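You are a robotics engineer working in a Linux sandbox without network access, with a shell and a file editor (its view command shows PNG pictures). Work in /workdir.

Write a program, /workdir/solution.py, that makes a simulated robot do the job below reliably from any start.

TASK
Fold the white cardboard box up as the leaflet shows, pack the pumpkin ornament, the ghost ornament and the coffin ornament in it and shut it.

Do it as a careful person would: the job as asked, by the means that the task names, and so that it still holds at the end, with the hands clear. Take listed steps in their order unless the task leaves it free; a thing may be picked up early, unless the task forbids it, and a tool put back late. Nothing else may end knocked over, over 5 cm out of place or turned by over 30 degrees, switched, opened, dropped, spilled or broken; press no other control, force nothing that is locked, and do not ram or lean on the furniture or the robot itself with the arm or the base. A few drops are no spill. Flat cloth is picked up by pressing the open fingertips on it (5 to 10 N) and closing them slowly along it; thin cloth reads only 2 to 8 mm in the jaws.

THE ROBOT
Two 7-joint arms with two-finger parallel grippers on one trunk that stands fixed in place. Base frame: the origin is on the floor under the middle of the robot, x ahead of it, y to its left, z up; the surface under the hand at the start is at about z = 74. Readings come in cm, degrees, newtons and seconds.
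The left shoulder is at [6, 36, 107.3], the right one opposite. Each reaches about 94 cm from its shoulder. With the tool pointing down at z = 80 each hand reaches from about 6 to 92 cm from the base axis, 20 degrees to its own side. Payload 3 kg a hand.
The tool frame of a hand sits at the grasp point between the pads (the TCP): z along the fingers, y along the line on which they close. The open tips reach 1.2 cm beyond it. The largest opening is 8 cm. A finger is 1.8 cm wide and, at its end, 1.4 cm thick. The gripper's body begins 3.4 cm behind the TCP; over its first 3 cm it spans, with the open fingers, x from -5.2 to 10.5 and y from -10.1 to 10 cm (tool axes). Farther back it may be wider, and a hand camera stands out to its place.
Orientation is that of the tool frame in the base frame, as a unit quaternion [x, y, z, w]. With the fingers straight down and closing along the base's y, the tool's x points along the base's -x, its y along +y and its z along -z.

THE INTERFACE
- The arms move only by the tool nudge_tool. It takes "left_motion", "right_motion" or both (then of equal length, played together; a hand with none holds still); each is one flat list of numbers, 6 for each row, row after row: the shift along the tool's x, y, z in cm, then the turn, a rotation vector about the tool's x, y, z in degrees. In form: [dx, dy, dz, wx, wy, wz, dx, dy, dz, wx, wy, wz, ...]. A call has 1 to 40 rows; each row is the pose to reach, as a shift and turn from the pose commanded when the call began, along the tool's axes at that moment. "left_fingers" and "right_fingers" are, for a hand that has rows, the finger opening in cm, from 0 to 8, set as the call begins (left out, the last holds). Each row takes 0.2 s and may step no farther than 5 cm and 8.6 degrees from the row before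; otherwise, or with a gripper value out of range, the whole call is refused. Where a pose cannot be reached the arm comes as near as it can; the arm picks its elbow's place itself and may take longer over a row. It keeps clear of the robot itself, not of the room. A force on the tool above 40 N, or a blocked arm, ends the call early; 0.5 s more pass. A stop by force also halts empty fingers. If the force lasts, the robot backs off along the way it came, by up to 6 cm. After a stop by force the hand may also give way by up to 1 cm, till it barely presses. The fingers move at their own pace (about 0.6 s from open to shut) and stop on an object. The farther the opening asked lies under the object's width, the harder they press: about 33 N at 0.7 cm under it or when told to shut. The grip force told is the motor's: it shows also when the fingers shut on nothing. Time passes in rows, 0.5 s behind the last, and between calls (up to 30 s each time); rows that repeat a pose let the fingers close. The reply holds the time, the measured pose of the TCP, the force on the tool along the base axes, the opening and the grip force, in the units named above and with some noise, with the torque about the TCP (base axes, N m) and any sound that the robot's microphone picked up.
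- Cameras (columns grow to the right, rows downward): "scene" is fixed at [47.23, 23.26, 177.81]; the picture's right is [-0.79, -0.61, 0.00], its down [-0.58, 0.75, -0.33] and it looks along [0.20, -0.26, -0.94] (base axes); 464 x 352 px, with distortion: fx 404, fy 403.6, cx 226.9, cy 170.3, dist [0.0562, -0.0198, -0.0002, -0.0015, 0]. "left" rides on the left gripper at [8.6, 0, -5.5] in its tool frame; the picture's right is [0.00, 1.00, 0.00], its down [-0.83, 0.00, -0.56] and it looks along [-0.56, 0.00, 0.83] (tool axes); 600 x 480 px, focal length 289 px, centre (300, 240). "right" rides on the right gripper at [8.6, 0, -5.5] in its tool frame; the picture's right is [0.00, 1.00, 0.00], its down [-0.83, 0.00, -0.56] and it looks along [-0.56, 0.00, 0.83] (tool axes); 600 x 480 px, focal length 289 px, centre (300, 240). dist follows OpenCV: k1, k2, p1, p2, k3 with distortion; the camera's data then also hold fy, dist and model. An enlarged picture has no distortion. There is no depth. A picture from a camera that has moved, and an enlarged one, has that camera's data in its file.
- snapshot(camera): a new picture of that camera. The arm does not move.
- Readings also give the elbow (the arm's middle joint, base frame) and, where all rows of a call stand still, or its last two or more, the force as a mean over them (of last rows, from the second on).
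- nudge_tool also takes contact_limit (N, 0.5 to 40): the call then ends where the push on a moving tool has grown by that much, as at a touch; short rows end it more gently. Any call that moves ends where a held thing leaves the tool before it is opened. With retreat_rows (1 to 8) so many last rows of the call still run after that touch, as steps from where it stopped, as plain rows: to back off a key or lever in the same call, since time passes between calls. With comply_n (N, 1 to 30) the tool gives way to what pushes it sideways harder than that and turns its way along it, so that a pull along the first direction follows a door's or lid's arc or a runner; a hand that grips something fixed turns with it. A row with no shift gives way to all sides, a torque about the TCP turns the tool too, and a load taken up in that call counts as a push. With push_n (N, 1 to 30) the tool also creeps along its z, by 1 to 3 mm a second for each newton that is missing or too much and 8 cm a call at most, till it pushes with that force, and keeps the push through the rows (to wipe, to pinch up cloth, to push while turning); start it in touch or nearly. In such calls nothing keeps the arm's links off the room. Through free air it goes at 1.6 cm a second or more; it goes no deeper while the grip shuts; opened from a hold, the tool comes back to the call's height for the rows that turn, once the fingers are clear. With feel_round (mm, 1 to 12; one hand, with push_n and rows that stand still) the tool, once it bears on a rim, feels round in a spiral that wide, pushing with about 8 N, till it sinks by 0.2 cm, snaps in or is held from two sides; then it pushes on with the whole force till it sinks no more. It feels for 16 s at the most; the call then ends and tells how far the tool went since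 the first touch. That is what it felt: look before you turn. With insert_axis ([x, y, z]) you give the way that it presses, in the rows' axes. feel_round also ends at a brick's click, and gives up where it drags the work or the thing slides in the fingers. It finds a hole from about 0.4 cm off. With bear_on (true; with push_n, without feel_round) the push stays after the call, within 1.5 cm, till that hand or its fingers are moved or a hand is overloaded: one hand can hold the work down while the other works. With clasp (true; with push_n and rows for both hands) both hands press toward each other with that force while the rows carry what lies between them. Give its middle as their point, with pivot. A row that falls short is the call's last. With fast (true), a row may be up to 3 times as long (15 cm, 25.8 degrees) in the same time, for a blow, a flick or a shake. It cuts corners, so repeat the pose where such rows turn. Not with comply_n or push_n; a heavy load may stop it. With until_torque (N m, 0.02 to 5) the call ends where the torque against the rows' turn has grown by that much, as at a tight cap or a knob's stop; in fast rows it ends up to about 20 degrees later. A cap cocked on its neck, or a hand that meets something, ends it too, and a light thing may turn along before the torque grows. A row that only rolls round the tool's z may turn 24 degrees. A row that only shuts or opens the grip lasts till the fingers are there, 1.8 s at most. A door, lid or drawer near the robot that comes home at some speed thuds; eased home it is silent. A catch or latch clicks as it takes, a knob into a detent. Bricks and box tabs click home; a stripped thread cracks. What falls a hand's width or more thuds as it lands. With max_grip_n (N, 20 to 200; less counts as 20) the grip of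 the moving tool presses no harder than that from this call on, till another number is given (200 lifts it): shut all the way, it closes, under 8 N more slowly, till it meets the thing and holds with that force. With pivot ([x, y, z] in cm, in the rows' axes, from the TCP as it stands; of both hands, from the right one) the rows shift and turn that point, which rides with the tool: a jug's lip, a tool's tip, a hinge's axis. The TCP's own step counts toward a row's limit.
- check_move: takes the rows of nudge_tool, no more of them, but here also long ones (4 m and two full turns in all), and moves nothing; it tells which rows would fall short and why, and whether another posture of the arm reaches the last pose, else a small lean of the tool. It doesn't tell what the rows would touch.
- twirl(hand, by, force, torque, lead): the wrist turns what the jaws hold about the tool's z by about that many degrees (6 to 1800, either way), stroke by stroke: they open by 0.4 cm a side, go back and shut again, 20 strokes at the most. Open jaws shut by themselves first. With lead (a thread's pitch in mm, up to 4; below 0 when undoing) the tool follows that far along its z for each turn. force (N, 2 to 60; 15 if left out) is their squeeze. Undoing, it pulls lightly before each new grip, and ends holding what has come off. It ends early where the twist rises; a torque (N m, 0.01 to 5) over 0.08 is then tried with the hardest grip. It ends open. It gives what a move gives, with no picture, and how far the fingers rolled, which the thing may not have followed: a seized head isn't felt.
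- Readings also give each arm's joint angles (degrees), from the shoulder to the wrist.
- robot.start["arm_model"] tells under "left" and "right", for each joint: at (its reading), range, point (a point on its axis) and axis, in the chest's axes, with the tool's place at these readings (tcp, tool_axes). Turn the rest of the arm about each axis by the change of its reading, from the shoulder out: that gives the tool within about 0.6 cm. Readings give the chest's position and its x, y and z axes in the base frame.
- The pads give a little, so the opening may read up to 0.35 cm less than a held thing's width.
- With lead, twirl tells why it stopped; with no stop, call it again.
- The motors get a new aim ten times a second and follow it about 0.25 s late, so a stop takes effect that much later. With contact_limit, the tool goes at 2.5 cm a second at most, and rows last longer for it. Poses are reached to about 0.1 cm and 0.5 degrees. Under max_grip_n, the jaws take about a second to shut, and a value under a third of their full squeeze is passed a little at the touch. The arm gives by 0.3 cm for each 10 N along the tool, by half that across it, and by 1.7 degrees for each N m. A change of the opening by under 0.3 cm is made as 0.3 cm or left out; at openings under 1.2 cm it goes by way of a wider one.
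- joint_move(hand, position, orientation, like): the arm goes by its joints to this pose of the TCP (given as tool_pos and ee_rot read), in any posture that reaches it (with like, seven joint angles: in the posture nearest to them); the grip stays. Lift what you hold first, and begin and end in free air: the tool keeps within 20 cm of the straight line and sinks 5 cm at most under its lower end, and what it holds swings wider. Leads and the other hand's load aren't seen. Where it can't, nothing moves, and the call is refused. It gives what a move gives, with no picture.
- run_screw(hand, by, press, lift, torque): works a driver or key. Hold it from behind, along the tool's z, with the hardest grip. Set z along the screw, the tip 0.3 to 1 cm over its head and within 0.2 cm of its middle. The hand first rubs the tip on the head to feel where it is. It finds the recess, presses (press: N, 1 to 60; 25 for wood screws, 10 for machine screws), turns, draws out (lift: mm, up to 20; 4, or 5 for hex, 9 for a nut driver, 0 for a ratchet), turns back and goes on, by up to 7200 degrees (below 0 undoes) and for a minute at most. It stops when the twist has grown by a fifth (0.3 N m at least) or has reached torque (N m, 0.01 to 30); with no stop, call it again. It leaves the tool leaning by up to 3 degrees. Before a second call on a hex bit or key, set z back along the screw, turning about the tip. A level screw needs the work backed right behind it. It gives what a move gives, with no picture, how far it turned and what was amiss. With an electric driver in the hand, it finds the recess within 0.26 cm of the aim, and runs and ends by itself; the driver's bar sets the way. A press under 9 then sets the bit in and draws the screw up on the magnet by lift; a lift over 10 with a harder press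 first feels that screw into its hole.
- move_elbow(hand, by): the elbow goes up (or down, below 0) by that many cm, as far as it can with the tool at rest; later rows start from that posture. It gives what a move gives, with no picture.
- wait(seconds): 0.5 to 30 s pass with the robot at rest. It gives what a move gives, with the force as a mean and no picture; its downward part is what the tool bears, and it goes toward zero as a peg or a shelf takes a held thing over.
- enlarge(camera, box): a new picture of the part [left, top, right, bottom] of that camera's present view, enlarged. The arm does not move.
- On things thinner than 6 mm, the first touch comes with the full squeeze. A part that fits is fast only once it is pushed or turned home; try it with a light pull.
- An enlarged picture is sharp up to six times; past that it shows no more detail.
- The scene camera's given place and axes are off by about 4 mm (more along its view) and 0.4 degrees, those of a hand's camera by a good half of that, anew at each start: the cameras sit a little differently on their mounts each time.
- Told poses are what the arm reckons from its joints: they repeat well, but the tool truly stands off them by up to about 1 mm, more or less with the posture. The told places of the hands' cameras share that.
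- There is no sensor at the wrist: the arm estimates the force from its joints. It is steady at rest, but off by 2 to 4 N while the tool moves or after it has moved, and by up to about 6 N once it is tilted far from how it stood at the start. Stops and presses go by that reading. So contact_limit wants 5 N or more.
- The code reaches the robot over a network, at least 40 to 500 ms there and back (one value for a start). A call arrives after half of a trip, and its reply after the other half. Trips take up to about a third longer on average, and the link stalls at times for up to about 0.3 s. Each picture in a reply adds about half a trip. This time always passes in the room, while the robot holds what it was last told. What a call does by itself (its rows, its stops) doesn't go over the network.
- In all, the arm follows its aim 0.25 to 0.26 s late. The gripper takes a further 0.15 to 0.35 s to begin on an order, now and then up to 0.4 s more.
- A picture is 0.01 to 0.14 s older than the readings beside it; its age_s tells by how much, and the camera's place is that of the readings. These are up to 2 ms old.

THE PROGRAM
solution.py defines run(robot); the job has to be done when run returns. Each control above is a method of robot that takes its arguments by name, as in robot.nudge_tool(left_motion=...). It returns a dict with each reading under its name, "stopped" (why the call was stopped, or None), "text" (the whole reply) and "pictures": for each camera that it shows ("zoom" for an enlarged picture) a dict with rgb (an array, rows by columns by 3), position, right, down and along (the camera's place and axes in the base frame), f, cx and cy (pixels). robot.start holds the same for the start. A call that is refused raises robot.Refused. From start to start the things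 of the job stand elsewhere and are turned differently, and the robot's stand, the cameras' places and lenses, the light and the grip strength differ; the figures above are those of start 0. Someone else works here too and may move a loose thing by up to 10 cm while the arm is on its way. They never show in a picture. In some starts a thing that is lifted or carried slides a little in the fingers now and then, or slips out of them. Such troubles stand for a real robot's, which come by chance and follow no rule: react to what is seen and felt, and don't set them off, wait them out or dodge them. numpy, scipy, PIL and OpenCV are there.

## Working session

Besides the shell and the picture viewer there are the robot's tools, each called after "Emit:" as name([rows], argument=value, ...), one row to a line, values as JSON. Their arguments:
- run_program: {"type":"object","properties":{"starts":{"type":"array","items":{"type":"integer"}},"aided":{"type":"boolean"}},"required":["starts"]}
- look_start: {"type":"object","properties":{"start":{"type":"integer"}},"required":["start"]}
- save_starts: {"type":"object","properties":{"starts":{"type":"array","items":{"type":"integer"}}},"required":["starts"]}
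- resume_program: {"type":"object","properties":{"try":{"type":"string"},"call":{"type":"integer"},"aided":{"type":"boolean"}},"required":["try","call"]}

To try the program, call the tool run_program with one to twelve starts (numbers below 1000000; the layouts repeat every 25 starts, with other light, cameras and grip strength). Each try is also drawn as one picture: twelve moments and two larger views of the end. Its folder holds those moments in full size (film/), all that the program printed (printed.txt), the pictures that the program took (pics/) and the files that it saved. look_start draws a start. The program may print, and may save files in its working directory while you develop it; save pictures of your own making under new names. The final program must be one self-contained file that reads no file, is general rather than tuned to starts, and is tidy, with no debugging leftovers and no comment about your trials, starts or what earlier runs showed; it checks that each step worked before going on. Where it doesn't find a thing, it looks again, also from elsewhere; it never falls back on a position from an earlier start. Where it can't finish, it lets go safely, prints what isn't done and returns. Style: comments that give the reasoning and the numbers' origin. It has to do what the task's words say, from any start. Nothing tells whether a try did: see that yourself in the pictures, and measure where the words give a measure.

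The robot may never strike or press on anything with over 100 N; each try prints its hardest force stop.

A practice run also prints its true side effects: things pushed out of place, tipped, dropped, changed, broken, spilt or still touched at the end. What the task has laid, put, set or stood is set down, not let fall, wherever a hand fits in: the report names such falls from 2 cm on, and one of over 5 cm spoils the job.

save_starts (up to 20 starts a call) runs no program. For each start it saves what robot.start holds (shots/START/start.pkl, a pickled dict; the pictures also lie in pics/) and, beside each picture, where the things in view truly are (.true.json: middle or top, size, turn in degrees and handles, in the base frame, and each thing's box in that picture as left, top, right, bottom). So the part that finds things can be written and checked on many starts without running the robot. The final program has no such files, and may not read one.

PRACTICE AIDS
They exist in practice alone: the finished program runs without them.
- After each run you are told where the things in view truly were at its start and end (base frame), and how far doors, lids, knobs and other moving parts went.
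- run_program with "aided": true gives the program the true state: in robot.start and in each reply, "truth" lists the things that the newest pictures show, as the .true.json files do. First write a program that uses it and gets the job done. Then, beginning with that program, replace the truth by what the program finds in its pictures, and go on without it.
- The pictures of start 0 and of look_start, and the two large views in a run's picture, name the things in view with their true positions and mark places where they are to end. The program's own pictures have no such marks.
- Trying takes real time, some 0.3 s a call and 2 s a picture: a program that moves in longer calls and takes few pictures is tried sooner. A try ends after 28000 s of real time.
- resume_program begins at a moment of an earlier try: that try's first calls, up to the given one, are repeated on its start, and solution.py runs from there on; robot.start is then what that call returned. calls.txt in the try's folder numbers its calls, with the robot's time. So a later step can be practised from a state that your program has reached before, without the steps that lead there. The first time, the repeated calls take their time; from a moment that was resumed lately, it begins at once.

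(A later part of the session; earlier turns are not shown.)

```bash
cd /workdir; cat src/a_model.py src/b_vision.py
```

```text
"""Fold the mailer box from its flat blank, pack the three ornaments and shut it.

Units are cm, degrees, newtons and seconds. Places on the box are given as (u, v, z):
u runs across it, away from the robot, v along it toward the lid, z up from the table.
"""
from collections import namedtuple

import cv2
import numpy as np
from scipy import ndimage
from scipy.optimize import least_squares
from scipy.spatial.transform import Rotation

UP = np.array([0.0, 0.0, 1.0])
HANDS = ("left", "right")
TABLE = 74.0  # height of the work surface, as the task gives it


class Trouble(Exception):
    """A step did not come out as it should."""


class Dropped(Trouble):
    """The robot reports that what it held has left the fingers."""


# ---------------------------------------------------------------- small maths

def sind(angle):
    return np.sin(np.radians(angle))


def cosd(angle):
    return np.cos(np.radians(angle))


def unit(vector):
    return np.asarray(vector, float) / np.linalg.norm(vector)


def turn(axis, angle):
    """Rotation matrix about an axis."""
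    return Rotation.from_rotvec(unit(axis) * angle, degrees=True).as_matrix()


def wrapped(angle):
    return (angle + 180) % 360 - 180


def ramp(value, low, high):
    """0 at low, 1 at high, and no more beyond them."""
    return np.clip((value - low) / (high - low), 0, 1)


def both_halves(half):
    return half + [(-x, y) for x, y in half[::-1]]


def steps(start, end, size):
    """Evenly spaced values after start up to end, at most size apart."""
    return np.linspace(start, end, max(1, int(np.ceil(abs(end - start) / size))) + 1)[1:]


# -------------------------------------------------------------------- the box

# The die-cut blank, measured in rectified close-up pictures. Each number is a crease.
CARD = 0.28      # thickness
SIDE = 7.65      # u of the side walls' creases
END = 8.15       # v of the front and back walls' creases
EAR = 7.88       # v of the ears' creases
WALL = 4.91      # from a wall's crease to its top
HEIGHT = WALL + CARD / 2
WING = 7.29      # u of the wings' creases
LID = 15.22      # from the lid's crease to the flap's
INNER_END = 18.45  # -v of the inner wall's free edge, between its tabs
FLAP_END = 32.38   # v of the flap's free edge
WING_WIDTH = 4.02
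WHERE = {1: "far", -1: "near"}
WHICH = {1: "back", -1: "front"}


def side_name(su):
    return f"{WHERE[su]} side"


def ear_name(su, sv):
    return f"{WHERE[su]} {WHICH[sv]} ear"


def wing_name(su):
    return f"{WHERE[su]} wing"


def blank_panels():
    """name: (parent, point on its crease, crease axis, convex outline); parents come first."""
    top, flap = END + WALL, END + WALL + LID
    panels = {
        "base": (None, None, None, both_halves([(SIDE, -END), (SIDE, END)])),
        "front wall": ("base", (0, -END), (-1, 0), both_halves([(7.8, -top), (7.8, -END)])),
        "wall top": ("front wall", (0, -top), (-1, 0), both_halves([(7.4, -13.7), (7.4, -top)])),
        "inner wall": ("wall top", (0, -13.7), (-1, 0), both_halves([(7.09, -INNER_END), (7.4, -13.7)])),
        "back wall": ("base", (0, END), (1, 0), both_halves([(SIDE, END), (SIDE, top)])),
        "lid": ("back wall", (0, top), (1, 0), both_halves([(WING, top), (WING, flap)])),
        "flap": ("lid", (0, flap), (1, 0), both_halves([(6.71, flap), (5.55, FLAP_END)])),
    }
    for su in (1, -1):
        def mirrored(outline):
            return [(su * u, v) for u, v in outline][::su]

        panels[side_name(su)] = ("base", (su * SIDE, 0), (0, -su), mirrored(
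            [(SIDE, -EAR), (12.55, -EAR), (12.55, EAR), (SIDE, EAR)]))
        panels[ear_name(su, -1)] = (side_name(su), (0, -EAR), (-1, 0), mirrored(
            [(8, -EAR), (8, -13.8), (11.37, -13.8), (12.36, -11.82), (12.36, -EAR)]))
        panels[ear_name(su, 1)] = (side_name(su), (0, EAR), (1, 0), mirrored(
            [(8, EAR), (12.36, EAR), (12.36, 11.45), (11.37, 13.43), (8, 13.43)]))
        panels[wing_name(su)] = ("lid", (su * WING, 0), (0, -su), mirrored(
            [(WING, 13.7), (8.04, 13.85), (8.85, 14.38), (9.72, 15.3), (10.53, 16.6),
             (11.31, 18.17), (11.31, 26.03), (WING, 27.62)]))
        panels[f"{WHERE[su]} tab"] = ("inner wall", (0, -INNER_END), (-1, 0), mirrored(
            [(2.5, -18.74), (5.9, -18.74), (5.9, -INNER_END), (2.5, -INNER_END)]))
    return {name: (*hinge, np.array(outline)) for name, (*hinge, outline) in panels.items()}


PANELS = blank_panels()
# Once the inner wall's tabs are in their slots, they hold all these creases at fixed angles.
TRAY = {"front wall": 89.5, "wall top": 88, "inner wall": 91,
        **{side_name(su): 89 for su in WHERE}, **{ear_name(su, sv): 90 for su in WHERE for sv in WHICH}}


def hanging_on(creases):
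    """The panels that move with any of these creases."""
    family = list(creases)
    for name, (parent, *_) in PANELS.items():
        if parent in family and name not in family:
            family.append(name)
    return family


def within(outline, points):
    """Which points lie inside a convex, anticlockwise outline."""
    along = np.roll(outline, -1, axis=0) - outline
    offset = points[:, None, :2] - outline
    return (along[:, 0] * offset[..., 1] - along[:, 1] * offset[..., 0] >= 0).all(axis=1)


class Box:
    """Where the box stands and how far each crease is folded."""

    def __init__(self, x, y, yaw, angles=None):
        self.x, self.y, self.yaw = x, y, wrapped(yaw)
        self.angles = dict(angles or {})
        self.locked = self.angles.get("front wall", 0) > 82  # unlocked, it springs much further back
        if self.locked:
            self.angles.update(TRAY)
        self.origin = np.array([x, y, TABLE])
        self.v = np.array([-sind(yaw), cosd(yaw), 0.0])
        self.lid_side = 1 if self.v[1] > 0 else -1  # +1 with the lid to the robot's left
        self.u = np.cross(self.v, UP) * self.lid_side
        # Each hand works at the end that lies on its own side, so the arms never cross.
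        self.back, self.front = HANDS[::self.lid_side]

    def at(self, u, v, z):
        return self.origin + self.u * u + self.v * v + UP * z

    def moved(self, x, y, yaw):
        return Box(x, y, yaw, self.angles)

    def folded(self, angles):
        return Box(self.x, self.y, self.yaw, {**self.angles, **angles})

    def frames(self):
        """name: (matrix, offset) that take a point of the flat blank to the base frame."""
        frames = {"base": (np.column_stack([self.u, self.v, UP]), self.origin)}
        for name, (parent, point, axis, _) in PANELS.items():
            if parent:
                fold = turn([*axis, 0], self.angles.get(name, 0))
                point = np.array([*point, CARD / 2])
                matrix, offset = frames[parent]
                frames[name] = (matrix @ fold, matrix @ (point - fold @ point) + offset)
        return frames

    def corners(self):
        """name: the panel's corners in the base frame."""
        return {name: np.insert(PANELS[name][3], 2, CARD / 2, axis=1) @ matrix.T + offset
                for name, (matrix, offset) in self.frames().items()}


# --------------------------------------------------------------------- vision

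FINGER_ROW = 310  # a hand's own fingers fill its camera's picture from this row down


class Picture:
    """A picture with its camera. blockers are (centre, radius) balls around the other arm."""

    def __init__(self, camera, data, mount=np.zeros(6), blockers=()):
        self.camera, self.data, self.mount, self.blockers = camera, data, mount, blockers
        self.rgb = np.asarray(data["rgb"], np.float32)
        # Card is far brighter than the mat in red and than the wood in blue.
        white = cv2.GaussianBlur((self.rgb[..., 0] + 2 * self.rgb[..., 2]) / 3, (0, 0), 0.7)
        self.white = white / np.percentile(white, 97)

    def place(self, mount=None):
        """The camera's position and axes, put right by the error of its mount."""
        mount = self.mount if mount is None else mount
        axes = np.column_stack([self.data[key] for key in ("right", "down", "along")])
        position = np.asarray(self.data["position"]) + axes @ mount[:3]
        return position, axes @ Rotation.from_rotvec(mount[3:], degrees=True).as_matrix()

    def project(self, points, mount=None):
        position, axes = self.place(mount)
        local = (np.asarray(points) - position) @ axes
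        depth = np.maximum(local[..., 2], 0.1)
        x, y = local[..., 0] / depth, local[..., 1] / depth
        if self.data.get("dist") is not None:
            k1, k2, p1, p2, k3 = self.data["dist"]
            r2 = np.minimum(x * x + y * y, 1.0)
            gain = 1 + k1 * r2 + k2 * r2 ** 2 + k3 * r2 ** 3
            x, y = (x * gain + 2 * p1 * x * y + p2 * (r2 + 2 * x * x),
                    y * gain + p1 * (r2 + 2 * y * y) + 2 * p2 * x * y)
        f = self.data["f"]
        # Pixel centres lie at half-integers in the camera's data and at integers in the array.
        return np.stack([self.data["cx"] + f * x, self.data["cy"] + self.data.get("fy", f) * y], -1) - 0.5

    def shows(self, points):
        """Which points are inside the picture and not behind a hand or an arm."""
        pixels = self.project(points)
        rows, columns = self.white.shape
        limit = [columns - 4, rows - 4 if self.camera == "scene" else FINGER_ROW]
        seen = ((pixels > 3) & (pixels < limit)).all(axis=-1)
        eye = self.place()[0]
        rays = points - eye
        for centre, radius in self.blockers:
            share = np.clip(rays @ (centre - eye) / (rays * rays).sum(-1), 0, 1)
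            seen &= np.linalg.norm(eye + rays * share[..., None] - centre, axis=-1) > radius
        return seen


class Plan:
    """A picture redrawn as seen from straight above; rows run along x and columns along y."""

    def __init__(self, picture, xs, ys, height, scale):
        self.corner, self.scale = np.array([xs[0], ys[0]]), scale
        self.x, self.y = np.meshgrid(np.arange(*xs, 1 / scale), np.arange(*ys, 1 / scale), indexing="ij")
        points = np.dstack([self.x, self.y, np.full_like(self.x, height)])
        self.rgb = cv2.remap(picture.rgb, picture.project(points).astype(np.float32), None, cv2.INTER_LINEAR)
        self.seen = picture.shows(points)

    def mat(self):
        """The cutting mat is the only thing around that is clearly more green than red and blue."""
        red, green, blue = cv2.split(cv2.GaussianBlur(self.rgb, (0, 0), 0.7))
        return self.seen & (green > 1.2 * red) & (green > 1.05 * blue)


def shadow(box, eye, corner, scale, shape, panels=PANELS):
    """Mask of the table that those panels of the box hide from the eye."""
    mask = np.zeros(shape, np.uint8)
    for points in map(box.corners().get, panels):
        flat = points + (points - eye) * ((points[:, 2:] - TABLE) / (eye[2] - points[:, 2:]))
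        cv2.fillConvexPoly(mask, np.int32((flat[:, 1::-1] - corner[::-1]) * scale * 16), 1, shift=4)
    return mask


def search_box(picture, last=None, panels=PANELS):
    """Rough pose of the box in a scene picture: where those panels are brightest against their surround.

    Without a last pose it looks for the flat blank all over the mat.
    """
    scale, half = 2, 38  # px per cm, and cm from the base's middle that hold the whole blank
    plan = Plan(picture, (20, 115), (-50, 70), TABLE, scale)
    blue = plan.rgb[..., 2] / np.median(plan.rgb[..., 2][plan.mat()])
    blue = np.minimum(blue, 2).astype(np.float32)
    start, reach, swing = (last, 14, 42) if last else (Box(plan.x.mean(), plan.y.mean(), 0), np.inf, 180)
    best = (-np.inf,)
    for yaw in start.yaw + np.arange(-swing, swing + 1, 3):
        inside = shadow(start.moved(start.x, start.y, yaw), picture.place()[0], start.origin[:2] - half, scale,
                        (2 * half * scale + 1,) * 2, panels)
        ring = cv2.dilate(inside, np.ones((7, 7), np.uint8)) - inside
        score = cv2.filter2D(blue, -1, np.float32(inside / inside.sum() - ring / ring.sum()))
        score[np.hypot(plan.x - start.x, plan.y - start.y) > reach] = -np.inf
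        cell = np.unravel_index(score.argmax(), score.shape)
        best = max(best, (score[cell], plan.x[cell], plan.y[cell], yaw))
    return start.moved(*best[1:])


def free_strip(picture, box):
    """The y range in which the mat is bare, or under the box, all across the working depth."""
    scale = 4
    plan = Plan(picture, (54, 76), (-50, 60), TABLE, scale)
    under = shadow(box, picture.place()[0], plan.corner, scale, plan.x.shape)
    free = plan.mat() | (cv2.dilate(under, np.ones((7, 7), np.uint8)) > 0) | ~plan.seen
    # Crumbs and the mat's grid lines are under 1 cm across.
    free = ~ndimage.binary_opening(~free, np.ones((scale, scale)))
    labels, _ = ndimage.label(free.all(axis=0))
    ys = plan.y[0][labels == np.bincount(labels[labels > 0]).argmax()]
    return ys[0], ys[-1]


def rim_samples():
    """Points every half cm round each panel, with the outward direction and whether the edge is cut."""
    names, points, outward = [], [], []
    for name, (*_, outline) in PANELS.items():
        for a, b in zip(outline, np.roll(outline, -1, axis=0)):
            count = int(np.linalg.norm(b - a) / 0.5)
            for share in np.linspace(0, 1, count + 1)[1:-1]:
                names.append(name)
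                points.append([*(a + (b - a) * share), 0])
                outward.append(np.cross(unit([*(b - a), 0]), UP))
    points, outward = np.array(points), np.array(outward)
    joined = [within(panel[3], points + 0.05 * outward) for panel in PANELS.values()]
    # The folded wall's top, lit from above between two shaded faces, shows like a cut strip.
    top = np.array(names) == "wall top"
    points[top] += outward[top] * CARD / 2
    return np.array(names), points, outward, ~np.any(joined, axis=0) | top


RIM_NAME, RIM_POINT, RIM_OUTWARD, RIM_CUT = rim_samples()
RIM_PANEL = np.array([list(PANELS).index(name) for name in RIM_NAME])


def placed(frames, panel, points):
    """Points of the flat blank, each on the panel with that index, in the base frame."""
    matrices, offsets = (np.array(part) for part in zip(*(frames[name] for name in PANELS)))
    return np.einsum("nij,nj->ni", matrices[panel], points) + offsets[panel]


def first_hit(frames, eye, points):
    """How far beyond each point its ray from the eye first meets card; negative if before it."""
    nearest = np.full(len(points), np.inf)
    for name, (matrix, offset) in frames.items():
        start, rays = (eye - offset) @ matrix, (points - eye) @ matrix
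        for face in (0, CARD):
            share = (face - start[2]) / np.where(np.abs(rays[:, 2]) < 1e-6, 1e-6, rays[:, 2])
            hit = (share > 0) & within(PANELS[name][3], start + rays * share[:, None])
            nearest = np.where(hit, np.minimum(nearest, share), nearest)
    return (nearest - 1) * np.linalg.norm(points - eye, axis=1)


class Edges:
    """The places in a picture at which a white face of the box should give way to something darker.

    That is so at each cut edge, whose flutes are dark, and at a crease with the table behind it.
    """

    def __init__(self, box, picture, panels=PANELS):
        frames, eye = box.frames(), picture.place()[0]
        pick = np.isin(RIM_NAME, list(panels))
        panel, local, outward = RIM_PANEL[pick], RIM_POINT[pick].copy(), RIM_OUTWARD[pick]
        rim = placed(frames, panel, local)
        facing = ((placed(frames, panel, local + UP) - rim) * (eye - rim)).sum(1)
        local[:, 2] = CARD * (facing > 0)
        rim, along, inner, outer = (placed(frames, panel, local + shift) for shift in (
            0, 0.1 * np.cross(UP, outward), -0.6 * outward, 0.55 * outward))
        pixels = picture.project(rim)
        tangent = picture.project(along) - pixels
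        tangent /= np.linalg.norm(tangent, axis=1, keepdims=True) + 1e-9
        normal = tangent[:, ::-1] * [1, -1]
        width = ((pixels - picture.project(inner)) * normal).sum(1)
        normal *= np.sign(width)[:, None]
        beyond = first_hit(frames, eye, outer)
        use = (picture.shows(rim) & (np.abs(width) > 0.8)       # not seen edge-on
               & (first_hit(frames, eye, rim) > -0.3) & (first_hit(frames, eye, inner) > -0.3)
               & np.where(RIM_CUT[pick], beyond > 0.5, np.isinf(beyond)))  # no slit to a neighbour
        self.picture, self.panel, self.local = picture, panel[use], local[use]
        self.pixels, self.normal, self.tangent = pixels[use], normal[use], tangent[use]

    def drops(self, offsets):
        """The fall in whiteness per px at these offsets along each normal."""
        def profile(shift):
            # Three lines side by side even out the pattern of the flutes.
            spots = (self.pixels[:, None, None] + self.normal[:, None, None] * (offsets + shift)[:, None, None]
                     + self.tangent[:, None, None] * np.array([-1.5, 0, 1.5])[:, None])
            return ndimage.map_coordinates(self.picture.white, [spots[..., 1], spots[..., 0]],
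                                           order=1, mode="nearest").mean(-1)
        return profile(-0.5) - profile(0.5)

    def find(self, reach):
        """Look for each edge within reach px; sets found (px) and weight (0 where there is none)."""
        offsets = np.arange(-reach, reach + 0.1, 0.25)
        drops = np.maximum(self.drops(offsets), 0)
        peak = (drops * (1 - 0.4 * np.abs(offsets) / reach)).argmax(axis=1)
        near = drops ** 2 * (np.abs(offsets - offsets[peak, None]) < 1.3) + 1e-12
        self.found = self.pixels + self.normal * (near @ offsets / near.sum(1))[:, None]
        # Card against the mat falls by about 0.2 a px, grain and print by under 0.02.
        self.weight = np.clip((drops[np.arange(len(peak)), peak] - 0.02) / 0.06, 0, 1)

    def misses(self, frames, mount):
        pixels = self.picture.project(placed(frames, self.panel, self.local), mount)
        return ((self.found - pixels) * self.normal).sum(1)


def fit_box(box, pictures, panels=PANELS, calibrate=False, reach=0.9):
    """Fit the box's pose and its bent creases to those panels' edges, first sought within reach cm.

    With calibrate, the errors of the cameras' mounts are fitted too and left in the pictures.
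    Gives the box and the share of its edges that were found in place, 0 if they don't fix the pose.
    """
    creases = [name for name in panels if box.angles.get(name) and not (box.locked and name in TRAY)]
    cameras = sorted({picture.camera for picture in pictures}) if calibrate else []
    # Pose, swelling of bright areas by blur (px), creases, mounts: first guess and how far it may be off.
    guess = np.array([box.x, box.y, box.yaw, 0] + [box.angles.get(name, 0) for name in creases]
                     + [0] * 6 * len(cameras), float)
    spread = np.array([5, 5, 10, 0.3] + [5] * len(creases) + [0.25] * 6 * len(cameras))

    def unpack(values):
        mounts = dict(zip(cameras, values[4 + len(creases):].reshape(-1, 6)))
        return box.moved(*values[:3]).folded(dict(zip(creases, values[4:]))), mounts

    def misses(values):
        trial, mounts = unpack(values)
        frames = trial.frames()
        return np.concatenate([edges.misses(frames, mounts.get(edges.picture.camera))
                               for edges in views]) - values[3]

    values = guess.copy()
    for stage in (1, 0.5, 0.25, 0):
        trial, mounts = unpack(values)
        views, widest = [], 0
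        for picture in pictures:
            picture.mount = mounts.get(picture.camera, picture.mount)
            views.append(Edges(trial, picture, panels))
            distance = np.linalg.norm(picture.place()[0] - box.origin)
            pixels = max(2.5, stage * reach * picture.data["f"] / distance)
            views[-1].find(pixels)
            widest = max(widest, pixels)
        weight = np.concatenate([edges.weight for edges in views])
        if weight.sum() < 20:
            return box, 0.0
        for scale in (widest / 2, widest / 5):  # px; misses beyond this count less and less
            trust = np.sqrt(weight / (1 + (misses(values) / scale) ** 2) ** 2)
            result = least_squares(lambda x: np.r_[trust * misses(x), (x - guess) / spread], values,
                                   method="lm", max_nfev=8 * len(values))
            values = result.x
    trial, mounts = unpack(values)
    for picture in pictures:
        picture.mount = mounts.get(picture.camera, picture.mount)
    doubt = np.sqrt(np.diag(np.linalg.inv(result.jac.T @ result.jac)))
    share = np.mean((weight > 0.15) & (np.abs(misses(values)) < 1.5))
    return trial, share if doubt[:2].max() < 0.15 else 0.0


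def locate(box, pictures, panels=PANELS):
    """The fit from that pose or, unless it is clearly right, the best from eight poses round it."""
    best, share = fit_box(box, pictures, panels)
    for angle in range(0, 360, 45):
        if share > 0.8:
            break
        other = fit_box(box.moved(box.x + 1.5 * cosd(angle), box.y + 1.5 * sind(angle), box.yaw), pictures, panels)
        if other[1] > share + 0.05:
            best, share = other
    return best, share


def crease_angle(box, pictures, name):
    """The angle of one crease at which most edges of its panel, and of those on it, are found."""
    def support(angle):
        views = [Edges(box.folded({name: angle}), picture, hanging_on([name])) for picture in pictures]
        for edges in views:
            edges.find(1.0)
        return sum((edges.weight - 0.4).sum() for edges in views)  # a missing edge speaks against it

    return max(range(0, 100, 3), key=support)  # no crease stays bent further than that


# Outline, marks on the face and the best grip's place along the length, from rectified close-ups.
Ornament = namedtuple("Ornament", "outline marks grip width")
ORNAMENTS = {
    "ghost": Ornament(both_halves([(2.07, -2.55), (1.85, 0.9), (1.5, 1.9), (0.6, 2.6)]),
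                      [(-0.53, 1.0), (0.53, 1.0), (0, -0.25)], 0.0, 4.1),
    "coffin": Ornament(both_halves([(1.07, -2.7), (1.88, 1.0), (1.05, 2.7)]),
                       [(-0.75, 0.5), (0, 0.5), (0.7, 0.6)], 0.5, 3.8),
    "pumpkin": Ornament(both_halves([(1.15, -2.45), (2.1, -1.7), (2.55, -0.6), (2.35, 0.4), (1.6, 1.2),
                                     (0.45, 1.55), (0.3, 2.3)]),
                        [(-0.75, 0.2), (0.75, 0.2), (-0.7, -1.2), (0.7, -1.2)], -0.5, 5.1),
}
ORNAMENT_TOP = TABLE + 2.3  # 1.8 thick; halfway between lying on the mat and on the 0.9 board


def likeness(name, plan):
    """0 to 1 for each spot: how much it has that ornament's colour. Ratios don't mind the light."""
    red, green, blue = cv2.split(plan.rgb + 1)
    if name == "pumpkin":  # green/red is about 0.5, and 0.8 on wood
        like = ramp(green / red, 0.72, 0.6) * ramp(blue / green, 0.9, 0.7)
    elif name == "coffin":  # blue/green is about 1.8 and red/green 1.6
        like = ramp(blue / green, 1.2, 1.45) * ramp(red / green, 1.1, 1.3)
    else:  # blue/red is over 0.73, and about 0.55 on wood; the marks are dark beside the face
        brightest = ndimage.maximum_filter(blue, int(1.5 * plan.scale))
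        like = (ramp(blue / red, 0.6, 0.7) * ramp(green / red, 1.15, 1.05)
                * ramp(blue / brightest, 0.55, 0.75))
    return np.float32(like * plan.seen)


def match_ornament(name, plan):
    """Best (score, middle, direction of its head).

    The score is 1 where colour, outline and face all agree, and about 0.5 where the outline
    doesn't show (white on white) or the face doesn't (face down).
    """
    ornament, like, half = ORNAMENTS[name], likeness(name, plan), int(4 * plan.scale)
    best = (-np.inf,)
    for angle in range(0, 360, 4):
        head, across = np.array([cosd(angle), sind(angle)]), np.array([sind(angle), -cosd(angle)])

        def pixels(points):  # in sixteenths, column first
            return np.int32((np.array(points) @ [across, head] * plan.scale + half)[:, ::-1] * 16)

        body, marks = np.zeros((2, 2 * half + 1, 2 * half + 1), np.uint8)
        cv2.fillPoly(body, [pixels(ornament.outline)], 1, shift=4)
        for mark in pixels(ornament.marks):
            cv2.circle(marks, tuple(map(int, mark)), int(0.2 * plan.scale * 16), 1, -1, shift=4)
        ring = cv2.dilate(body, np.ones((plan.scale + 1,) * 2, np.uint8)) - body
        body -= marks
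        score = cv2.filter2D(like, -1, np.float32(body / body.sum() - marks / marks.sum() / 2
                                                  - ring / ring.sum() / 2), borderType=cv2.BORDER_CONSTANT)
        # A thing that is cut off by the picture's edge would seem to have an outline there.
        score[ndimage.minimum_filter(plan.seen, 6 * plan.scale, mode="constant") == 0] = 0
        cell = np.unravel_index(score.argmax(), score.shape)
        if score[cell] > best[0]:
            best = score[cell], np.array([plan.x[cell], plan.y[cell], ORNAMENT_TOP]), np.r_[head, 0]
    return best
```

```bash
cd /workdir; cat src/c_motion.py src/d_look.py
```

```text
# --------------------------------------------------------------------- motion

# The hand in its tool frame, from the robot's description and from touching the table.
TIP = 1.18       # the fingertips end this far beyond the tool's point
THICK = 1.38     # a fingertip, along the closing line
HALF_WIDE = 0.9  # half a fingertip, across that line
PALM = -3.4
CAMERA = np.array([8.6, 0, -5.5])
STIFFNESS = 33   # N for each cm by which a hand stays behind its aim
SHOULDER = {"left": np.array([6, 36, 0]), "right": np.array([6, -36, 0])}  # seen from above
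CLEAR = TABLE + 16  # at this height the tool's point passes over everything on the mat


class Pose(namedtuple("Pose", "place axes")):
    def shifted(self, shift):
        return Pose(self.place + shift, self.axes)

    def up(self, rise):
        return self.shifted(UP * rise)

    def at_least(self, height):
        return self.up(max(0, height - self.place[2]))

    def turned(self, centre, axis, angle):
        matrix = turn(axis, angle)
        return Pose(centre + matrix @ (self.place - centre), matrix @ self.axes)


def tool_axes(fingers, camera):
    """The tool's axes from where its fingers point and on which side its camera is."""
    z = unit(fingers)
    x = unit(camera - z * (camera @ z))
    return np.column_stack([x, np.cross(z, x), z])


def leaning(lean, toward, camera_on_top=True):
    """Axes of a hand that leans that way and closes across it."""
    camera = UP * sind(lean) - toward * cosd(lean)
    return tool_axes(-toward * sind(lean) - UP * cosd(lean), camera if camera_on_top else -camera)


def upright(heading):
    """Axes of a hand that points down, its camera turned that far from the robot's side."""
    return tool_axes(-UP, -np.array([cosd(heading), sind(heading), 0]))


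def heading_of(axes):
    return np.degrees(np.arctan2(-axes[1, 0], -axes[0, 0]))


def tip_corners(axes, opening=0):
    """The corners of the fingers' ends, from the tool's point."""
    return np.array([[x, side * (opening / 2 + y), TIP] for x in (-HALF_WIDE, HALF_WIDE)
                     for side in (-1, 1) for y in (0, THICK)]) @ axes.T


def resting(axes, point, opening=0):
    """The pose in which the fingertips' lowest edge has its middle on the point."""
    corners = tip_corners(axes, opening)
    return Pose(point - corners[corners[:, 2] < corners[:, 2].min() + 0.02].mean(0), axes)


def part_at(axes, part, point):
    """The pose that puts a part of the hand, given in the tool frame, on the point."""
    return Pose(point - axes @ part, axes)


def against(axes, crease, flat, angle, radius):
    """Shut fingers against the outer face of a panel, which lay along flat and stands at angle."""
    along, outward = flat * cosd(angle) + UP * sind(angle), flat * sind(angle) - UP * cosd(angle)
    corners = tip_corners(axes)
    gaps = corners @ outward
    weights = np.exp((gaps.min() - gaps) / 0.12)  # so the touch passes smoothly from corner to corner
    touch = weights @ corners / weights.sum()
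    touch += outward * (gaps.min() - touch @ outward)
    return Pose(crease + along * radius + outward * CARD / 2 - touch, axes)


def between(start, way, step, swing):
    """Poses from start through the way, at most step cm and swing degrees apart."""
    rows = []
    for end in way:
        spin = Rotation.from_matrix(start.axes.T @ end.axes).as_rotvec()
        size = max(np.linalg.norm(end.place - start.place) / step, np.degrees(np.linalg.norm(spin)) / swing)
        rows += [Pose(start.place + (end.place - start.place) * share,
                      start.axes @ Rotation.from_rotvec(spin * share).as_matrix())
                 for share in steps(0, 1, 1 / max(1, size - 1e-6))]
        start = end
    return rows


class Arms:
    """Moves the hands through poses in the base frame.

    The robot takes rows relative to the pose it was last told, so that aim is kept here. A hand
    presses by being aimed into the work, and how far it lags behind tells the force more finely
    than the force reading does.
    """

    def __init__(self, robot):
        self.robot, self.reading = robot, robot.start
        self.aim = {hand: self.pose(hand) for hand in HANDS}
        self.clicks = 0

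    def pose(self, hand):
        return Pose(np.array(self.reading[f"{hand}_tool_pos"], float),
                    Rotation.from_quat(self.reading[f"{hand}_ee_rot"]).as_matrix())

    def lag(self, hand):
        return self.pose(hand).place - self.aim[hand].place

    def opening(self, hand):
        return self.reading[f"{hand}_grip_width"]

    def wait(self, seconds):
        self.reading = self.robot.wait(seconds=seconds)

    def motion(self, hand, rows):
        place, axes = self.aim[hand]
        return {f"{hand}_motion": [round(float(number), 4) for row in rows for number in (
            *axes.T @ (row.place - place), *Rotation.from_matrix(axes.T @ row.axes).as_rotvec(degrees=True))]}

    def reaches(self, hand, way):
        return "every row is in reach" in self.robot.check_move(**self.motion(hand, way))["text"]

    def move(self, hand, *way, fingers=None, step=3.5, swing=8, hold=0, **options):
        """Go through the poses, step cm in each 0.2 s row, and stay for hold rows."""
        rows = between(self.aim[hand], way or [self.aim[hand]], step, swing)
        rows += rows[-1:] * hold
        if fingers is not None:
            options[f"{hand}_fingers"] = fingers
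        while rows:
            batch, rows = rows[:40], rows[40:]
            self.reading = self.robot.nudge_tool(**self.motion(hand, batch), **options)
            options.pop(f"{hand}_fingers", None)
            text, stopped = self.reading["text"], self.reading["stopped"]
            self.clicks += sum(line.count("click") for line in text.splitlines() if line.startswith("heard"))
            if stopped:  # a stop leaves both hands aimed where they are
                self.aim = {each: self.pose(each) for each in HANDS}
                raise (Dropped if "held thing" in stopped else Trouble)(stopped)
            if "out of reach" in text:
                self.aim[hand] = self.pose(hand)
                raise Trouble(f"the {hand} hand fell short of a pose")
            self.aim[hand] = batch[-1]

    def work(self, hand, pose=None, **options):
        """A move with card between the fingers; card that gives is taken for a dropped thing."""
        pose = pose or self.aim[hand]
        for _ in range(3):
            try:
                return self.move(hand, pose, **options)
            except Dropped:
                pass
        raise Trouble("the card keeps slipping from the fingers")

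    def fly(self, hand, pose, fingers=None, height=CLEAR):
        """Up, across and down to a pose in free air."""
        start, end = self.aim[hand].at_least(height), pose.at_least(height)
        if start.place[2] > self.aim[hand].place[2]:
            self.move(hand, start)
        headings = heading_of(start.axes), heading_of(end.axes)
        # The wrist can't swing the camera round by the far side.
        by_way = [Pose((start.place + end.place) / 2, upright(np.mean(headings)))] * int(np.ptp(headings) > 100)
        self.move(hand, *by_way, end, fingers=fingers)
        if end.place[2] > pose.place[2]:
            self.move(hand, pose, step=1.3)  # slow enough for the force stop to act in time

    def park(self, hand):
        """Beside the table, out of the scene camera's way. A joint move also makes the aim exact."""
        pose = Pose(SHOULDER[hand] * [1, 1.15, 1] + [32, 0, TABLE + 26], upright(0))
        self.move(hand, self.aim[hand].at_least(CLEAR))
        self.move(hand, Pose(pose.place, self.aim[hand].axes))
        self.fly(hand, pose)
        self.reading = self.robot.joint_move(
            hand=hand, position=pose.place.tolist(), orientation=Rotation.from_matrix(pose.axes).as_quat().tolist(),
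            like=self.robot.start[f"{hand}_joint angles"])

    def raise_elbow(self, hand):
        """An elbow that has drifted inward would bring the wrist down on the other arm."""
        self.reading = self.robot.move_elbow(hand=hand, by=10)

    def feel(self, hand, pose, depth):
        """Sink from the pose, 10 N at a time, till the hand rests on something. Gives its height."""
        self.move(hand, pose, step=0.5, hold=1)
        idle = self.lag(hand)[2]
        for sunk in steps(0, depth, 0.3):
            self.move(hand, pose.up(-sunk), step=0.2, hold=1)
            if self.lag(hand)[2] - idle > 0.13:
                return self.pose(hand).place[2]
        raise Trouble(f"the {hand} hand felt nothing where it should have touched")

    def press(self, hand, pose, force, touching=False):
        """Press down on what lies at the pose with about that force, and stay so."""
        self.move(hand, pose.up(0 if touching else 0.4), step=0.4, hold=2)
        idle = 0 if touching else self.reading[f"{hand}_force"][2]
        # A loaded arm gives outward by 0.015 cm for each N, so the aim is drawn in by as much.
        inward = unit((SHOULDER[hand] - pose.place) * [1, 1, 0]) * 0.015
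        depth, expected = 0.25, 5
        for _ in range(6):
            self.move(hand, pose.up(-depth).shifted(inward * expected), step=0.2, hold=3)
            felt = self.reading[f"{hand}_force"][2] - idle
            if felt > force - 3:
                return
            deeper = min(0.7, (force - felt) / STIFFNESS)
            depth, expected = depth + deeper, min(force, felt + 28 * deeper)
        if felt < force / 2:
            raise Trouble(f"the {hand} hand found nothing to press on")

    def release(self, hand):
        """End a press and rise clear."""
        here = Pose(self.pose(hand).place, self.aim[hand].axes)
        self.move(hand, here.up(0.2), here.up(1.5), step=0.4)


# -------------------------------------------------------------------- looking

# The middle of the part of a hand's picture that its fingers leave free, in the tool frame.
SIGHT = np.array([-sind(17.6), 0, cosd(17.6)])
HAND_BALLS = [((0, 0, -1), 3), ((0, -6.5, -7), 5), ((0, 0, -7), 6), ((0, 6.5, -7), 5), (CAMERA, 3),
              ((0, 0, -14), 6)]
WRIST = np.array([0, 0, -21])
GOOD_FIT = 0.55  # share of the box's edges found in place; a right fit has 0.8 or more


def apart_from(creases):
    return [name for name in PANELS if name not in hanging_on(creases)]


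def toward_shoulder(hand, place, line):
    """Axes of an upright hand with its camera along the line, on the side the wrist manages best."""
    return tool_axes(-UP, line if line @ (SHOULDER[hand] - place) > 0 else -line)


def overhead(hand, target, height, spin=0):
    """An upright hand that looks at the target, drawn in to a reach that is easy at that height."""
    out = (target - SHOULDER[hand]) * [1, 1, 0]
    place = SHOULDER[hand] + out * min(1, 66 / np.linalg.norm(out)) + UP * (TABLE + height)
    return Pose(place, upright(np.degrees(np.arctan2(out[1], out[0])) + spin))


class Lookout(Arms):
    """Keeps track of where the box is and how far it is folded."""

    def __init__(self, robot):
        super().__init__(robot)
        self.box = None
        self.mounts = dict.fromkeys((*HANDS, "scene"), np.zeros(6))
        self.strip = None

    def angle(self, crease):
        return self.box.angles.get(crease, 0)

    def picture(self, camera):
        self.wait(0.5)  # a picture is a little older than its readings, so the hand must be at rest
        data = self.robot.snapshot(camera=camera)["pictures"][camera]
        blockers = []
        for hand in set(HANDS) - {camera}:
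            place, axes = self.pose(hand)
            blockers += [(place + axes @ centre, radius) for centre, radius in HAND_BALLS]
            blockers += [(centre, 9) for centre in np.linspace(place + axes @ WRIST, self.reading[f"{hand}_elbow"], 6)]
        return Picture(camera, data, self.mounts[camera], blockers)

    def measure(self, pictures, creases=()):
        """Bring the box up to date. The creases named may stand at any angle, the others as before."""
        box = self.box
        if creases:
            rough, share = locate(box, pictures, apart_from(creases))
            box = rough if share > GOOD_FIT else box
        for crease in creases:
            box = box.folded({crease: crease_angle(box, pictures, crease)})
        box, share = locate(box, pictures)
        if share < GOOD_FIT:
            raise Trouble("the box is not where it should be")
        self.box = box

    def find_box(self, creases=()):
        """From the scene camera roughly, then from both hands exactly."""
        for hand in HANDS:
            self.park(hand)
        first, sure = self.strip is None, apart_from(creases)
        scene = self.picture("scene")
        rough = search_box(scene, None if first else self.box, sure)
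        self.box = fit_box(rough, [scene], sure, reach=1.5)[0]
        # The first time, the flat blank also serves to find how each camera sits on its mount,
        # which takes views from several heights and sides.
        pictures = []
        for hand in HANDS:
            target = self.box.at(0, 17 if hand == self.box.back else -4, 0)
            for height, spin in ((27, 0), (17, 65), (21, -65)) if first else ((24, 0),):
                self.fly(hand, overhead(hand, target, height, spin))
                pictures.append(self.picture(hand))
            self.park(hand)
        if first:
            pictures.append(scene)
            for reach in (1.5, 0.9):
                self.box = fit_box(self.box, pictures, calibrate=True, reach=reach)[0]
        self.measure(pictures, creases)
        if first:
            self.mounts = {picture.camera: picture.mount for picture in pictures}
            self.strip = free_strip(scene, self.box)

    def outward(self, hand):
        return self.box.v if hand == self.box.back else -self.box.v

    def station(self, hand, axes=None, fingers=None, out=17):
        """To the hand's own end of the box. Only there is it far enough from the other to turn."""
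        place = self.box.origin + self.outward(hand) * out + UP * 20.5
        self.move(hand, self.aim[hand].at_least(TABLE + 9), Pose(place, self.aim[hand].axes))
        if axes is not None:
            self.fly(hand, Pose(place, axes), fingers)

    def look(self, hand, *creases, out=17):
        """Leaning like this, the camera sees the table from 3 cm behind the hand to 28 cm ahead."""
        self.station(hand, leaning(33, self.outward(hand)), out=out)
        self.measure([self.picture(hand)], creases)

    def look_down(self, hand, *creases, u=0):
        """A look that is in reach however the box lies."""
        self.fly(hand, overhead(hand, self.box.at(u, 0, 0) + self.outward(hand) * 7, 22))
        self.measure([self.picture(hand)], creases)

    def spot(self, name, near, span, scale):
        """Match an ornament in the right hand's picture, within span cm of a place."""
        ranges = [(middle - span, middle + span) for middle in near[:2]]
        return match_ornament(name, Plan(self.picture("right"), *ranges, ORNAMENT_TOP, scale))

    def inspect(self, name, place, line):
        """Look nearly straight down from close by, so that no wall hides it. None if it isn't there."""
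        pose = part_at(toward_shoulder("right", place, line), CAMERA + SIGHT * 18, place)
        out = (pose.place - SHOULDER["right"]) * [1, 1, 0]
        self.fly("right", pose.shifted(-unit(out) * max(0, np.linalg.norm(out) - 79)))
        score, middle, head = self.spot(name, place, 8, 10)
        return (middle, head) if score > 0.5 else None

    def find_ornament(self, name):
        """Gives its middle and the way its head points; the right hand is then just above it."""
        beside = np.array([68, self.strip[0] - 7, TABLE])  # what bounds the free strip there is the board
        for place in (beside, self.box.at(0, 0, 0), self.box.at(0, -20 * self.box.lid_side, 0),
                      beside - [0, 14, 0], beside - [12, 0, 0], beside + [12, 0, 0]):
            self.fly("right", overhead("right", place, 25))
            score, middle, head = self.spot(name, place, 22, 6)
            found = score > 0.33 and self.inspect(name, middle, head)
            if found:
                return found
        raise Trouble(f"the {name} is nowhere to be seen")
```

```bash
cd /workdir; sed -n 1,330p src/e_job.py
```

```text
# -------------------------------------------------------------------- the job

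# A crease keeps about 0.62 of a bend that is held for some seconds, so a panel that is to stay
# upright has to be bent to 150 degrees or more. least is the smallest angle accepted afterwards.
Bend = namedtuple("Bend", "angle seconds least")
SIDE_BEND = Bend(151, 7, 72)  # the ears' roots meet the floor, so a side stays at only 80 to 85
EAR_BEND = Bend(160, 3, 80)
WING_BEND = Bend(168, 5, 85)
# The lid has no catch. Bent no further than this, the flap stays at about 62 degrees and
# springs against the inner wall hard enough to hold the lid shut.
FLAP_BEND = Bend(112, 3, 48)

WORK_X = 63.5    # here the near wing is over the table and the right arm reaches the far ears
FRONT_ROOM = 22.5  # mat needed from the base's middle: to get under the inner wall,
FLAP_ROOM = 37     # to get under the flap,
LID_STATION = 33   # and how far out a hand must be to rise while the other holds the lid
# (u, v) of each ornament in the box and whether the fingers close along v there. The fingers are
# 2.5 cm thick at the walls' top, so the last one goes in crosswise.
SLOTS = {"ghost": (3.2, 2.3, True), "coffin": (-3.2, 2.3, True), "pumpkin": (-1.0, -3.0, False)}
GRIP_HEIGHT = 0.75  # fingertips above an ornament's underside, so that in the box the palm clears the walls


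class Job(Lookout):

    # ---- holding and moving the box

    def hold_down(self, hand, v, lean):
        """Pin the card to the table; 28 N holds it against the 10 N it takes to lift an edge."""
        pose = resting(leaning(lean, self.outward(hand)), self.box.at(0, v, CARD))
        self.fly(hand, pose.up(1.2), fingers=0)
        self.press(hand, pose, 28)

    def palm_over(self, hand, distance, lean):
        """Hover with the palm across both side walls. Gives the pose in which it lies on them."""
        axes = leaning(lean, self.outward(hand), camera_on_top=False)
        pose = part_at(axes, [2, 0, PALM], self.box.origin + self.outward(hand) * distance + UP * HEIGHT)
        self.station(hand, axes, fingers=0)
        self.fly(hand, pose.up(1.5))
        return pose

    def shift_box(self, x, y):
        """Take the box by a wall and set it down at (x, y), with the lid straight to one side."""
        box = self.box
        swing = wrapped(90 - 90 * box.lid_side - box.yaw)
        if np.hypot(x - box.x, y - box.y) < 1.2 and abs(swing) < 3:
            return
        if box.locked:
            hand, grip = box.front, Pose(box.at(0, -7.83, 3.9), tool_axes(-UP, -box.u))
            self.station(hand, grip.axes)
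        else:  # by a side wall, abreast of the blank's middle
            place = box.at(-SIDE if self.angle(side_name(-1)) > SIDE_BEND.least else SIDE, 5, 3.7)
            hand, grip = "left", Pose(place, toward_shoulder("left", place, box.v))
        self.fly(hand, grip.up(3.5), fingers=4)
        self.move(hand, grip, step=1)
        self.work(hand, fingers=0, hold=4)

        # While the box turns, its ends are kept inside the free strip.
        stages = [box.moved(box.x + (x - box.x) * share, box.y + (y - box.y) * share, box.yaw + swing * share)
                  for share in np.linspace(0, 1, 9)]
        spans = [np.concatenate(list(stage.corners().values()))[:, 1] for stage in stages]
        bounds = np.r_[self.strip, spans[0], spans[-1]]
        way = []
        for stage, span in zip(stages, spans):
            aside = max(0, bounds.min() - span.min()) - max(0, span.max() - bounds.max())
            way.append(grip.turned(box.origin, UP, stage.yaw - box.yaw)
                       .shifted(stage.origin - box.origin + [0, aside, 0.25]))
        self.move(hand, *way, way[-1].up(-0.25), step=1.2, swing=4, hold=1)
        self.work(hand, fingers=3.5, hold=3)
        self.move(hand, self.aim[hand].up(5))
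        self.box = stages[-1]
        self.look(hand, out=9)

    def make_room(self, lid_room, x=WORK_X, front_room=FRONT_ROOM):
        """Shift the box till the free strip reaches that far on each side of its base."""
        right, left = (front_room, lid_room)[::self.box.lid_side]
        # Where the strip is too narrow, the left is the side to give: the mat ends before the shirts begin.
        y = max(min(self.box.y, self.strip[1] - left), self.strip[0] + right)
        for _ in range(2):  # a second time only if the wall slid in the fingers
            self.shift_box(x, y)

    # ---- bending a panel

    def lift_edge(self, hand, axes, crease, flat, length, lag=0.33, height=CLEAR):
        """Lift a flat panel, which no finger gets under, by the friction on its cut edge.

        crease is a point on the table under the crease and flat the way the panel lies from it.
        The backs of the shut fingers push on the edge with about 10 N and rise along its arc.
        """
        lead = (tip_corners(axes) @ -flat).max() - resting(axes, np.zeros(3)).place @ flat

        def at(out, up):  # the leading finger's back that far out, the tips that far up
            return resting(axes, crease + flat * (out + lead) + UP * up)

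        # The edge is under 3 mm high, so the height is taken by touch from the card itself.
        top = at(length - 1.5 - lead, CARD)
        self.fly(hand, top.up(1), fingers=0, height=height)
        level = self.feel(hand, top.up(0.15), 0.9) - top.place[2] + 0.06
        self.move(hand, top.up(0.6), at(length + 0.8, CARD + 0.6), step=1)
        self.move(hand, at(length + 0.8, level), step=0.3, hold=2)
        level -= self.lag(hand)[2]
        self.move(hand, at(length + 0.6, level), step=0.2)
        bite = 0.45
        for _ in range(4):
            self.move(hand, at(length - bite, level), step=0.22, hold=1)
            missing = lag - self.lag(hand) @ flat
            if missing < 0.05:
                break
            bite += min(0.45, 1.6 * missing)
        # Past 45 degrees the edge slides off the finger; the panel then stays at about 15.
        self.move(hand, *(at((length - bite - min(0.15, angle / 100)) * cosd(angle),
                             level + (length - 0.3) * sind(angle)) for angle in steps(0, 45, 14 / length)), hold=1)
        self.move(hand, at(length + 2, length * sind(45)), step=0.6)

    def bend_inward(self, hand, name, axes, crease, flat, length, bend, height=CLEAR):
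        """Lift a side or a wing, then get under it and bend it far past upright."""
        if self.angle(name) < 10:
            self.lift_edge(hand, axes, crease, flat, length, height=height)
        radius = length - 1.1

        def at(out, up):  # the shut fingers' leading back that far out from the crease
            return resting(axes, crease + flat * (out + THICK) + UP * up)

        def pushing(angle):  # up to upright the panel's edge slides on the finger, then the tip on the panel
            if angle <= 90:
                return at(length * cosd(angle) + CARD / 2 * sind(angle), max(0.3, length * sind(angle) - 0.95))
            return at(radius * cosd(angle) + CARD / 2 * sind(angle), radius * sind(angle) + CARD / 2 * (1 - cosd(angle)))

        if self.angle(name) >= 10:
            self.fly(hand, at(length + 2, 3), fingers=0, height=height)
        self.move(hand, at(length + 1, 0.3), pushing(10), step=1)
        self.move(hand, *map(pushing, steps(10, bend.angle, 5)), hold=2)
        self.wait(bend.seconds)
        self.move(hand, *map(pushing, steps(bend.angle, 70, 9)), at(length * cosd(70) + 0.5, length + 1), hold=1)

    def expect(self, creases, least):
        low = [name for name in creases if self.angle(name) < least]
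        if low:
            raise Trouble(f"the {' and the '.join(low)} did not stay bent")

    # ---- leaflet step 2: the sides

    def side_plan(self):
        """Which side to raise next, and which hand holds: the first way that both arms reach."""
        for su in (-1, 1):
            if self.angle(side_name(su)) >= SIDE_BEND.least:
                continue
            for holder, lifter in (HANDS[::-1], HANDS):
                toward = self.outward(holder)
                # Both poses are taken 2 cm too far out, to have some reach to spare.
                hold = resting(leaning(45, toward), self.box.origin + toward * 11.8 + [2, 0, 0])
                lift = resting(leaning(30, -toward), self.box.at(su * 16, 0, 0) + toward * 6.5 + [2, 0, 0])
                if all(self.reaches(hand, [pose.at_least(CLEAR), pose])
                       for hand, pose in ((holder, hold), (lifter, lift))):
                    return su, holder, lifter
        raise Trouble("no side is in reach")

    def raise_side(self):
        su, holder, lifter = self.side_plan()
        end = 1 if holder == self.box.back else -1
        self.hold_down(holder, 11.8 * end, 45)
        self.look_down(lifter)
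        # The push comes as near to the holding hand as the side's length allows, or the blank would turn.
        self.bend_inward(lifter, side_name(su), leaning(30, self.outward(lifter)),
                         self.box.at(su * SIDE, 6.5 * end, 0), self.box.u * su, WALL, SIDE_BEND)
        self.release(holder)
        self.look_down(lifter, side_name(su), u=7 * su - 7)  # so that the wall is not seen edge-on
        self.park(holder)
        self.park(lifter)
        self.expect([side_name(su)], SIDE_BEND.least)

    def raise_sides(self):
        """The first where the blank lies; it then serves as a handle to bring the other in reach."""
        def standing():
            return sum(self.angle(side_name(su)) >= SIDE_BEND.least for su in (1, -1))

        if not standing():
            self.raise_side()
        self.make_room(FLAP_END + 1)
        if standing() < 2:
            self.park("left")
            self.raise_side()

    # ---- leaflet step 3: the ears

    def fold_ear(self, hand, su, sv):
        box = self.box
        axes = leaning(30, box.v * sv)
        corners = tip_corners(axes)
        middle = corners.mean(0) * [1, 1, 0] + UP * corners[:, 2].min()

        def pushing(angle, up=2.6):  # 4.2 cm out on the ear, at half its height
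            along = box.v * sv * cosd(angle) - box.u * su * sind(angle)
            outside = box.u * su * cosd(angle) + box.v * sv * sind(angle)
            gap = CARD / 2 + ((corners - middle) @ -outside).max()
            return Pose(box.at(su * 7.95, sv * EAR, up) + along * 4.2 + outside * gap - middle, axes)

        self.fly(hand, pushing(-15, 7), fingers=0, height=TABLE + 10)
        self.move(hand, pushing(-15), step=1.5)
        self.move(hand, *map(pushing, steps(-15, EAR_BEND.angle, 8)), hold=1)
        self.wait(EAR_BEND.seconds)
        self.move(hand, *map(pushing, steps(EAR_BEND.angle, 70, 14)), pushing(70, 7), hold=1)

    def fold_ears(self, sv):
        """Both ears at one end, while the other hand's palm keeps the sides from tipping."""
        worker, holder = (self.box.back, self.box.front)[::sv]
        ears = [ear_name(su, sv) for su in (1, -1)]
        self.press(holder, self.palm_over(holder, 5.5, 25), 20)
        self.look(worker)
        for su in (1, -1):
            if self.angle(ear_name(su, sv)) < EAR_BEND.least:
                self.fold_ear(worker, su, sv)
        self.release(holder)
        self.station(holder)
        self.look(worker, *ears)
        self.expect(ears, EAR_BEND.least)

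    # ---- leaflet steps 4 to 6: the front wall

    def jaws(self, inward, up, tilt, opening):
        """Fingers that close along v and point tilt degrees into the box.

        The inner finger's tip is inward from the front wall's crease and up from the table.
        """
        box = self.box
        axes = tool_axes(box.v * sind(tilt) - UP * cosd(tilt), -box.u)
        closing = box.v * cosd(tilt) + UP * sind(tilt)
        return Pose(box.at(0, inward - END, up) - closing * opening / 2 - axes[:, 2] * TIP, axes)

    def square_sides(self):
        """Draw the sides upright by the front ears and hold them so, or the front wall would wedge."""
        box = self.box
        palm = self.palm_over(box.back, 6.5, 30)
        on_ears = Pose(box.at(0, -EAR, 4.45 + TIP), leaning(0, -box.v, camera_on_top=False))
        self.station(box.front, on_ears.axes, fingers=8)
        self.fly(box.front, on_ears.up(1.1))
        self.move(box.front, on_ears.up(0.2), step=0.2, hold=1)
        self.work(box.front, on_ears, fingers=6.2, hold=5)
        self.press(box.back, palm, 24)
        self.move(box.front, on_ears.up(3), step=1)
        self.box = box.folded({side_name(1): 90, side_name(-1): 90})

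    def raise_front_wall(self):
        """Stand the wall up and start the bend at its top; it falls back to about 50 degrees."""
        box, hand = self.box, self.box.front
        if box.corners()["inner wall"][:, 2].max() < TABLE + 0.9:
            axes = self.jaws(0, 0, -6, 0).axes
            self.station(hand, axes)
            self.lift_edge(hand, axes, box.at(0, -END - WALL, 0), -box.v, INNER_END - END - WALL, lag=0.27)

        def tip(inward, up, lean=25):
            return part_at(leaning(lean, -box.v), [HALF_WIDE, 0, TIP], box.at(0, inward - END, up))

        self.move(hand, tip(-12, 7, 0).shifted(-box.v * 2), fingers=0)
        self.move(hand, tip(-11.3, 4, 0), tip(-11.3, 1, 0), step=1.5)
        self.move(hand, tip(-11.2, 0.25, 0), step=0.3)
        # Under the free edge, then on an arc of 6.4 cm round the wall's crease, just above its top.
        self.move(hand, tip(-10.1, 0.35, 3), tip(-9.9, 1.2, 12), tip(-9.3, 2.4, 22), tip(-8, 3.4), tip(-6.3, 4.3),
                  tip(-4.6, 4.8), tip(-3.2, 5.7), tip(-1.6, 6.35), tip(0, 6.5), tip(0.7, 6.5),
                  step=0.5, swing=4, hold=1)
        self.wait(3)
        self.move(hand, tip(1.2, 7.6), tip(2.6, 7.3), tip(3.6, 6.2), step=0.5, hold=6)
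        self.move(hand, tip(1, 8), tip(-3, 9), tip(-7, 10), step=1.2, hold=1)

    def roll_front_wall(self):
        """The outer finger stands the wall up while the inner one folds the inner wall down over the ears."""
        box, hand = self.box, self.box.front

        def at(*place):  # 5 cm off the middle, so the fingers take in an ear and one of the tabs
            return self.jaws(*place).shifted(box.u * -5)

        self.move(hand, at(-7.5, 9, 5, 4.6), at(-6.5, 7.4, 5, 4.6), fingers=4.6)
        self.move(hand, at(-2.3, 7.4, 15, 4.6), at(-0.2, 6.9, 30, 4.6), at(1.6, 6.6, 36, 4.6), at(3.6, 6.4, 36, 4.6),
                  step=0.5, swing=3, hold=1)
        self.move(hand, at(3.1, 6.2, 36, 4.6), at(3.3, 5.52, 32, 4.6), step=0.5, swing=3, hold=1)
        for place in ((3.26, 4.4, 26, 4.2), (3, 3.6, 20, 3.6), (2.63, 3, 15, 3), (2.8, 1.3, 3, 3), (1.9, 1.25, 0, 2.1)):
            self.work(hand, at(*place), fingers=place[3], step=0.35, swing=3, hold=2)
        self.release(box.back)  # the sides must be free to give for the last of the fold

    def seat_tabs(self):
        """With the fingers astride the double wall: squeeze its tabs over their slots and press them in."""
        box, hand = self.box, self.box.front

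        def astride(up):
            return self.jaws(1.7, up, 0, 2.1).shifted(box.u * -5)

        # The tabs scrape over the floor. Told to shut, the fingers stop at that drag with little
        # force, so they are asked in step by step till the wall has its finished 0.95 cm.
        self.work(hand, astride(1.25), step=0.4)
        for _ in range(5):
            width = self.opening(hand)
            self.work(hand, fingers=width - 0.7 if width > 1.9 else 0, hold=4)
            if self.opening(hand) < 1.15:
                break
        self.work(hand, fingers=2.1, hold=3)
        self.move(box.back, self.aim[box.back].shifted(self.aim[box.back].axes[:, 2] * -8))
        self.move(hand, astride(7), step=1.2)
        self.station(box.back, out=LID_STATION)
        self.box = box.folded(TRAY)
        self.look(hand, "front wall", out=11)
        if not self.box.locked:
            raise Trouble("the front wall sprang open")
        top = resting(leaning(0, -box.v), self.box.at(0, -7.7, HEIGHT + 0.25), 7)  # a fingertip over each tab
        self.fly(hand, top.up(1.2), fingers=7)
        self.press(hand, top, 30)
        self.release(hand)

    def lock_front_wall(self):
        """Each of the two tabs clicks as it goes home."""
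        box = self.box
        if not box.locked:
            self.square_sides()
            self.look(box.front)
            self.raise_front_wall()
            self.roll_front_wall()
        elif self.clicks < 2:
            above = self.jaws(2.1, 7, 0, 3).shifted(box.u * -5)
            self.station(box.front, above.axes, fingers=3)
            self.fly(box.front, above)
        if self.clicks < 2:
            self.seat_tabs()
        if self.clicks < 2:
            raise Trouble("the inner wall's tabs did not click home")

    # ---- leaflet step 8: the flap and the wings

    def fold_flap(self):
        box, hand = self.box, self.box.back
        crease = box.at(-4.2, END + WALL + LID, 0)  # off the middle, to pass the other hand's camera
        length = FLAP_END - END - WALL - LID
```

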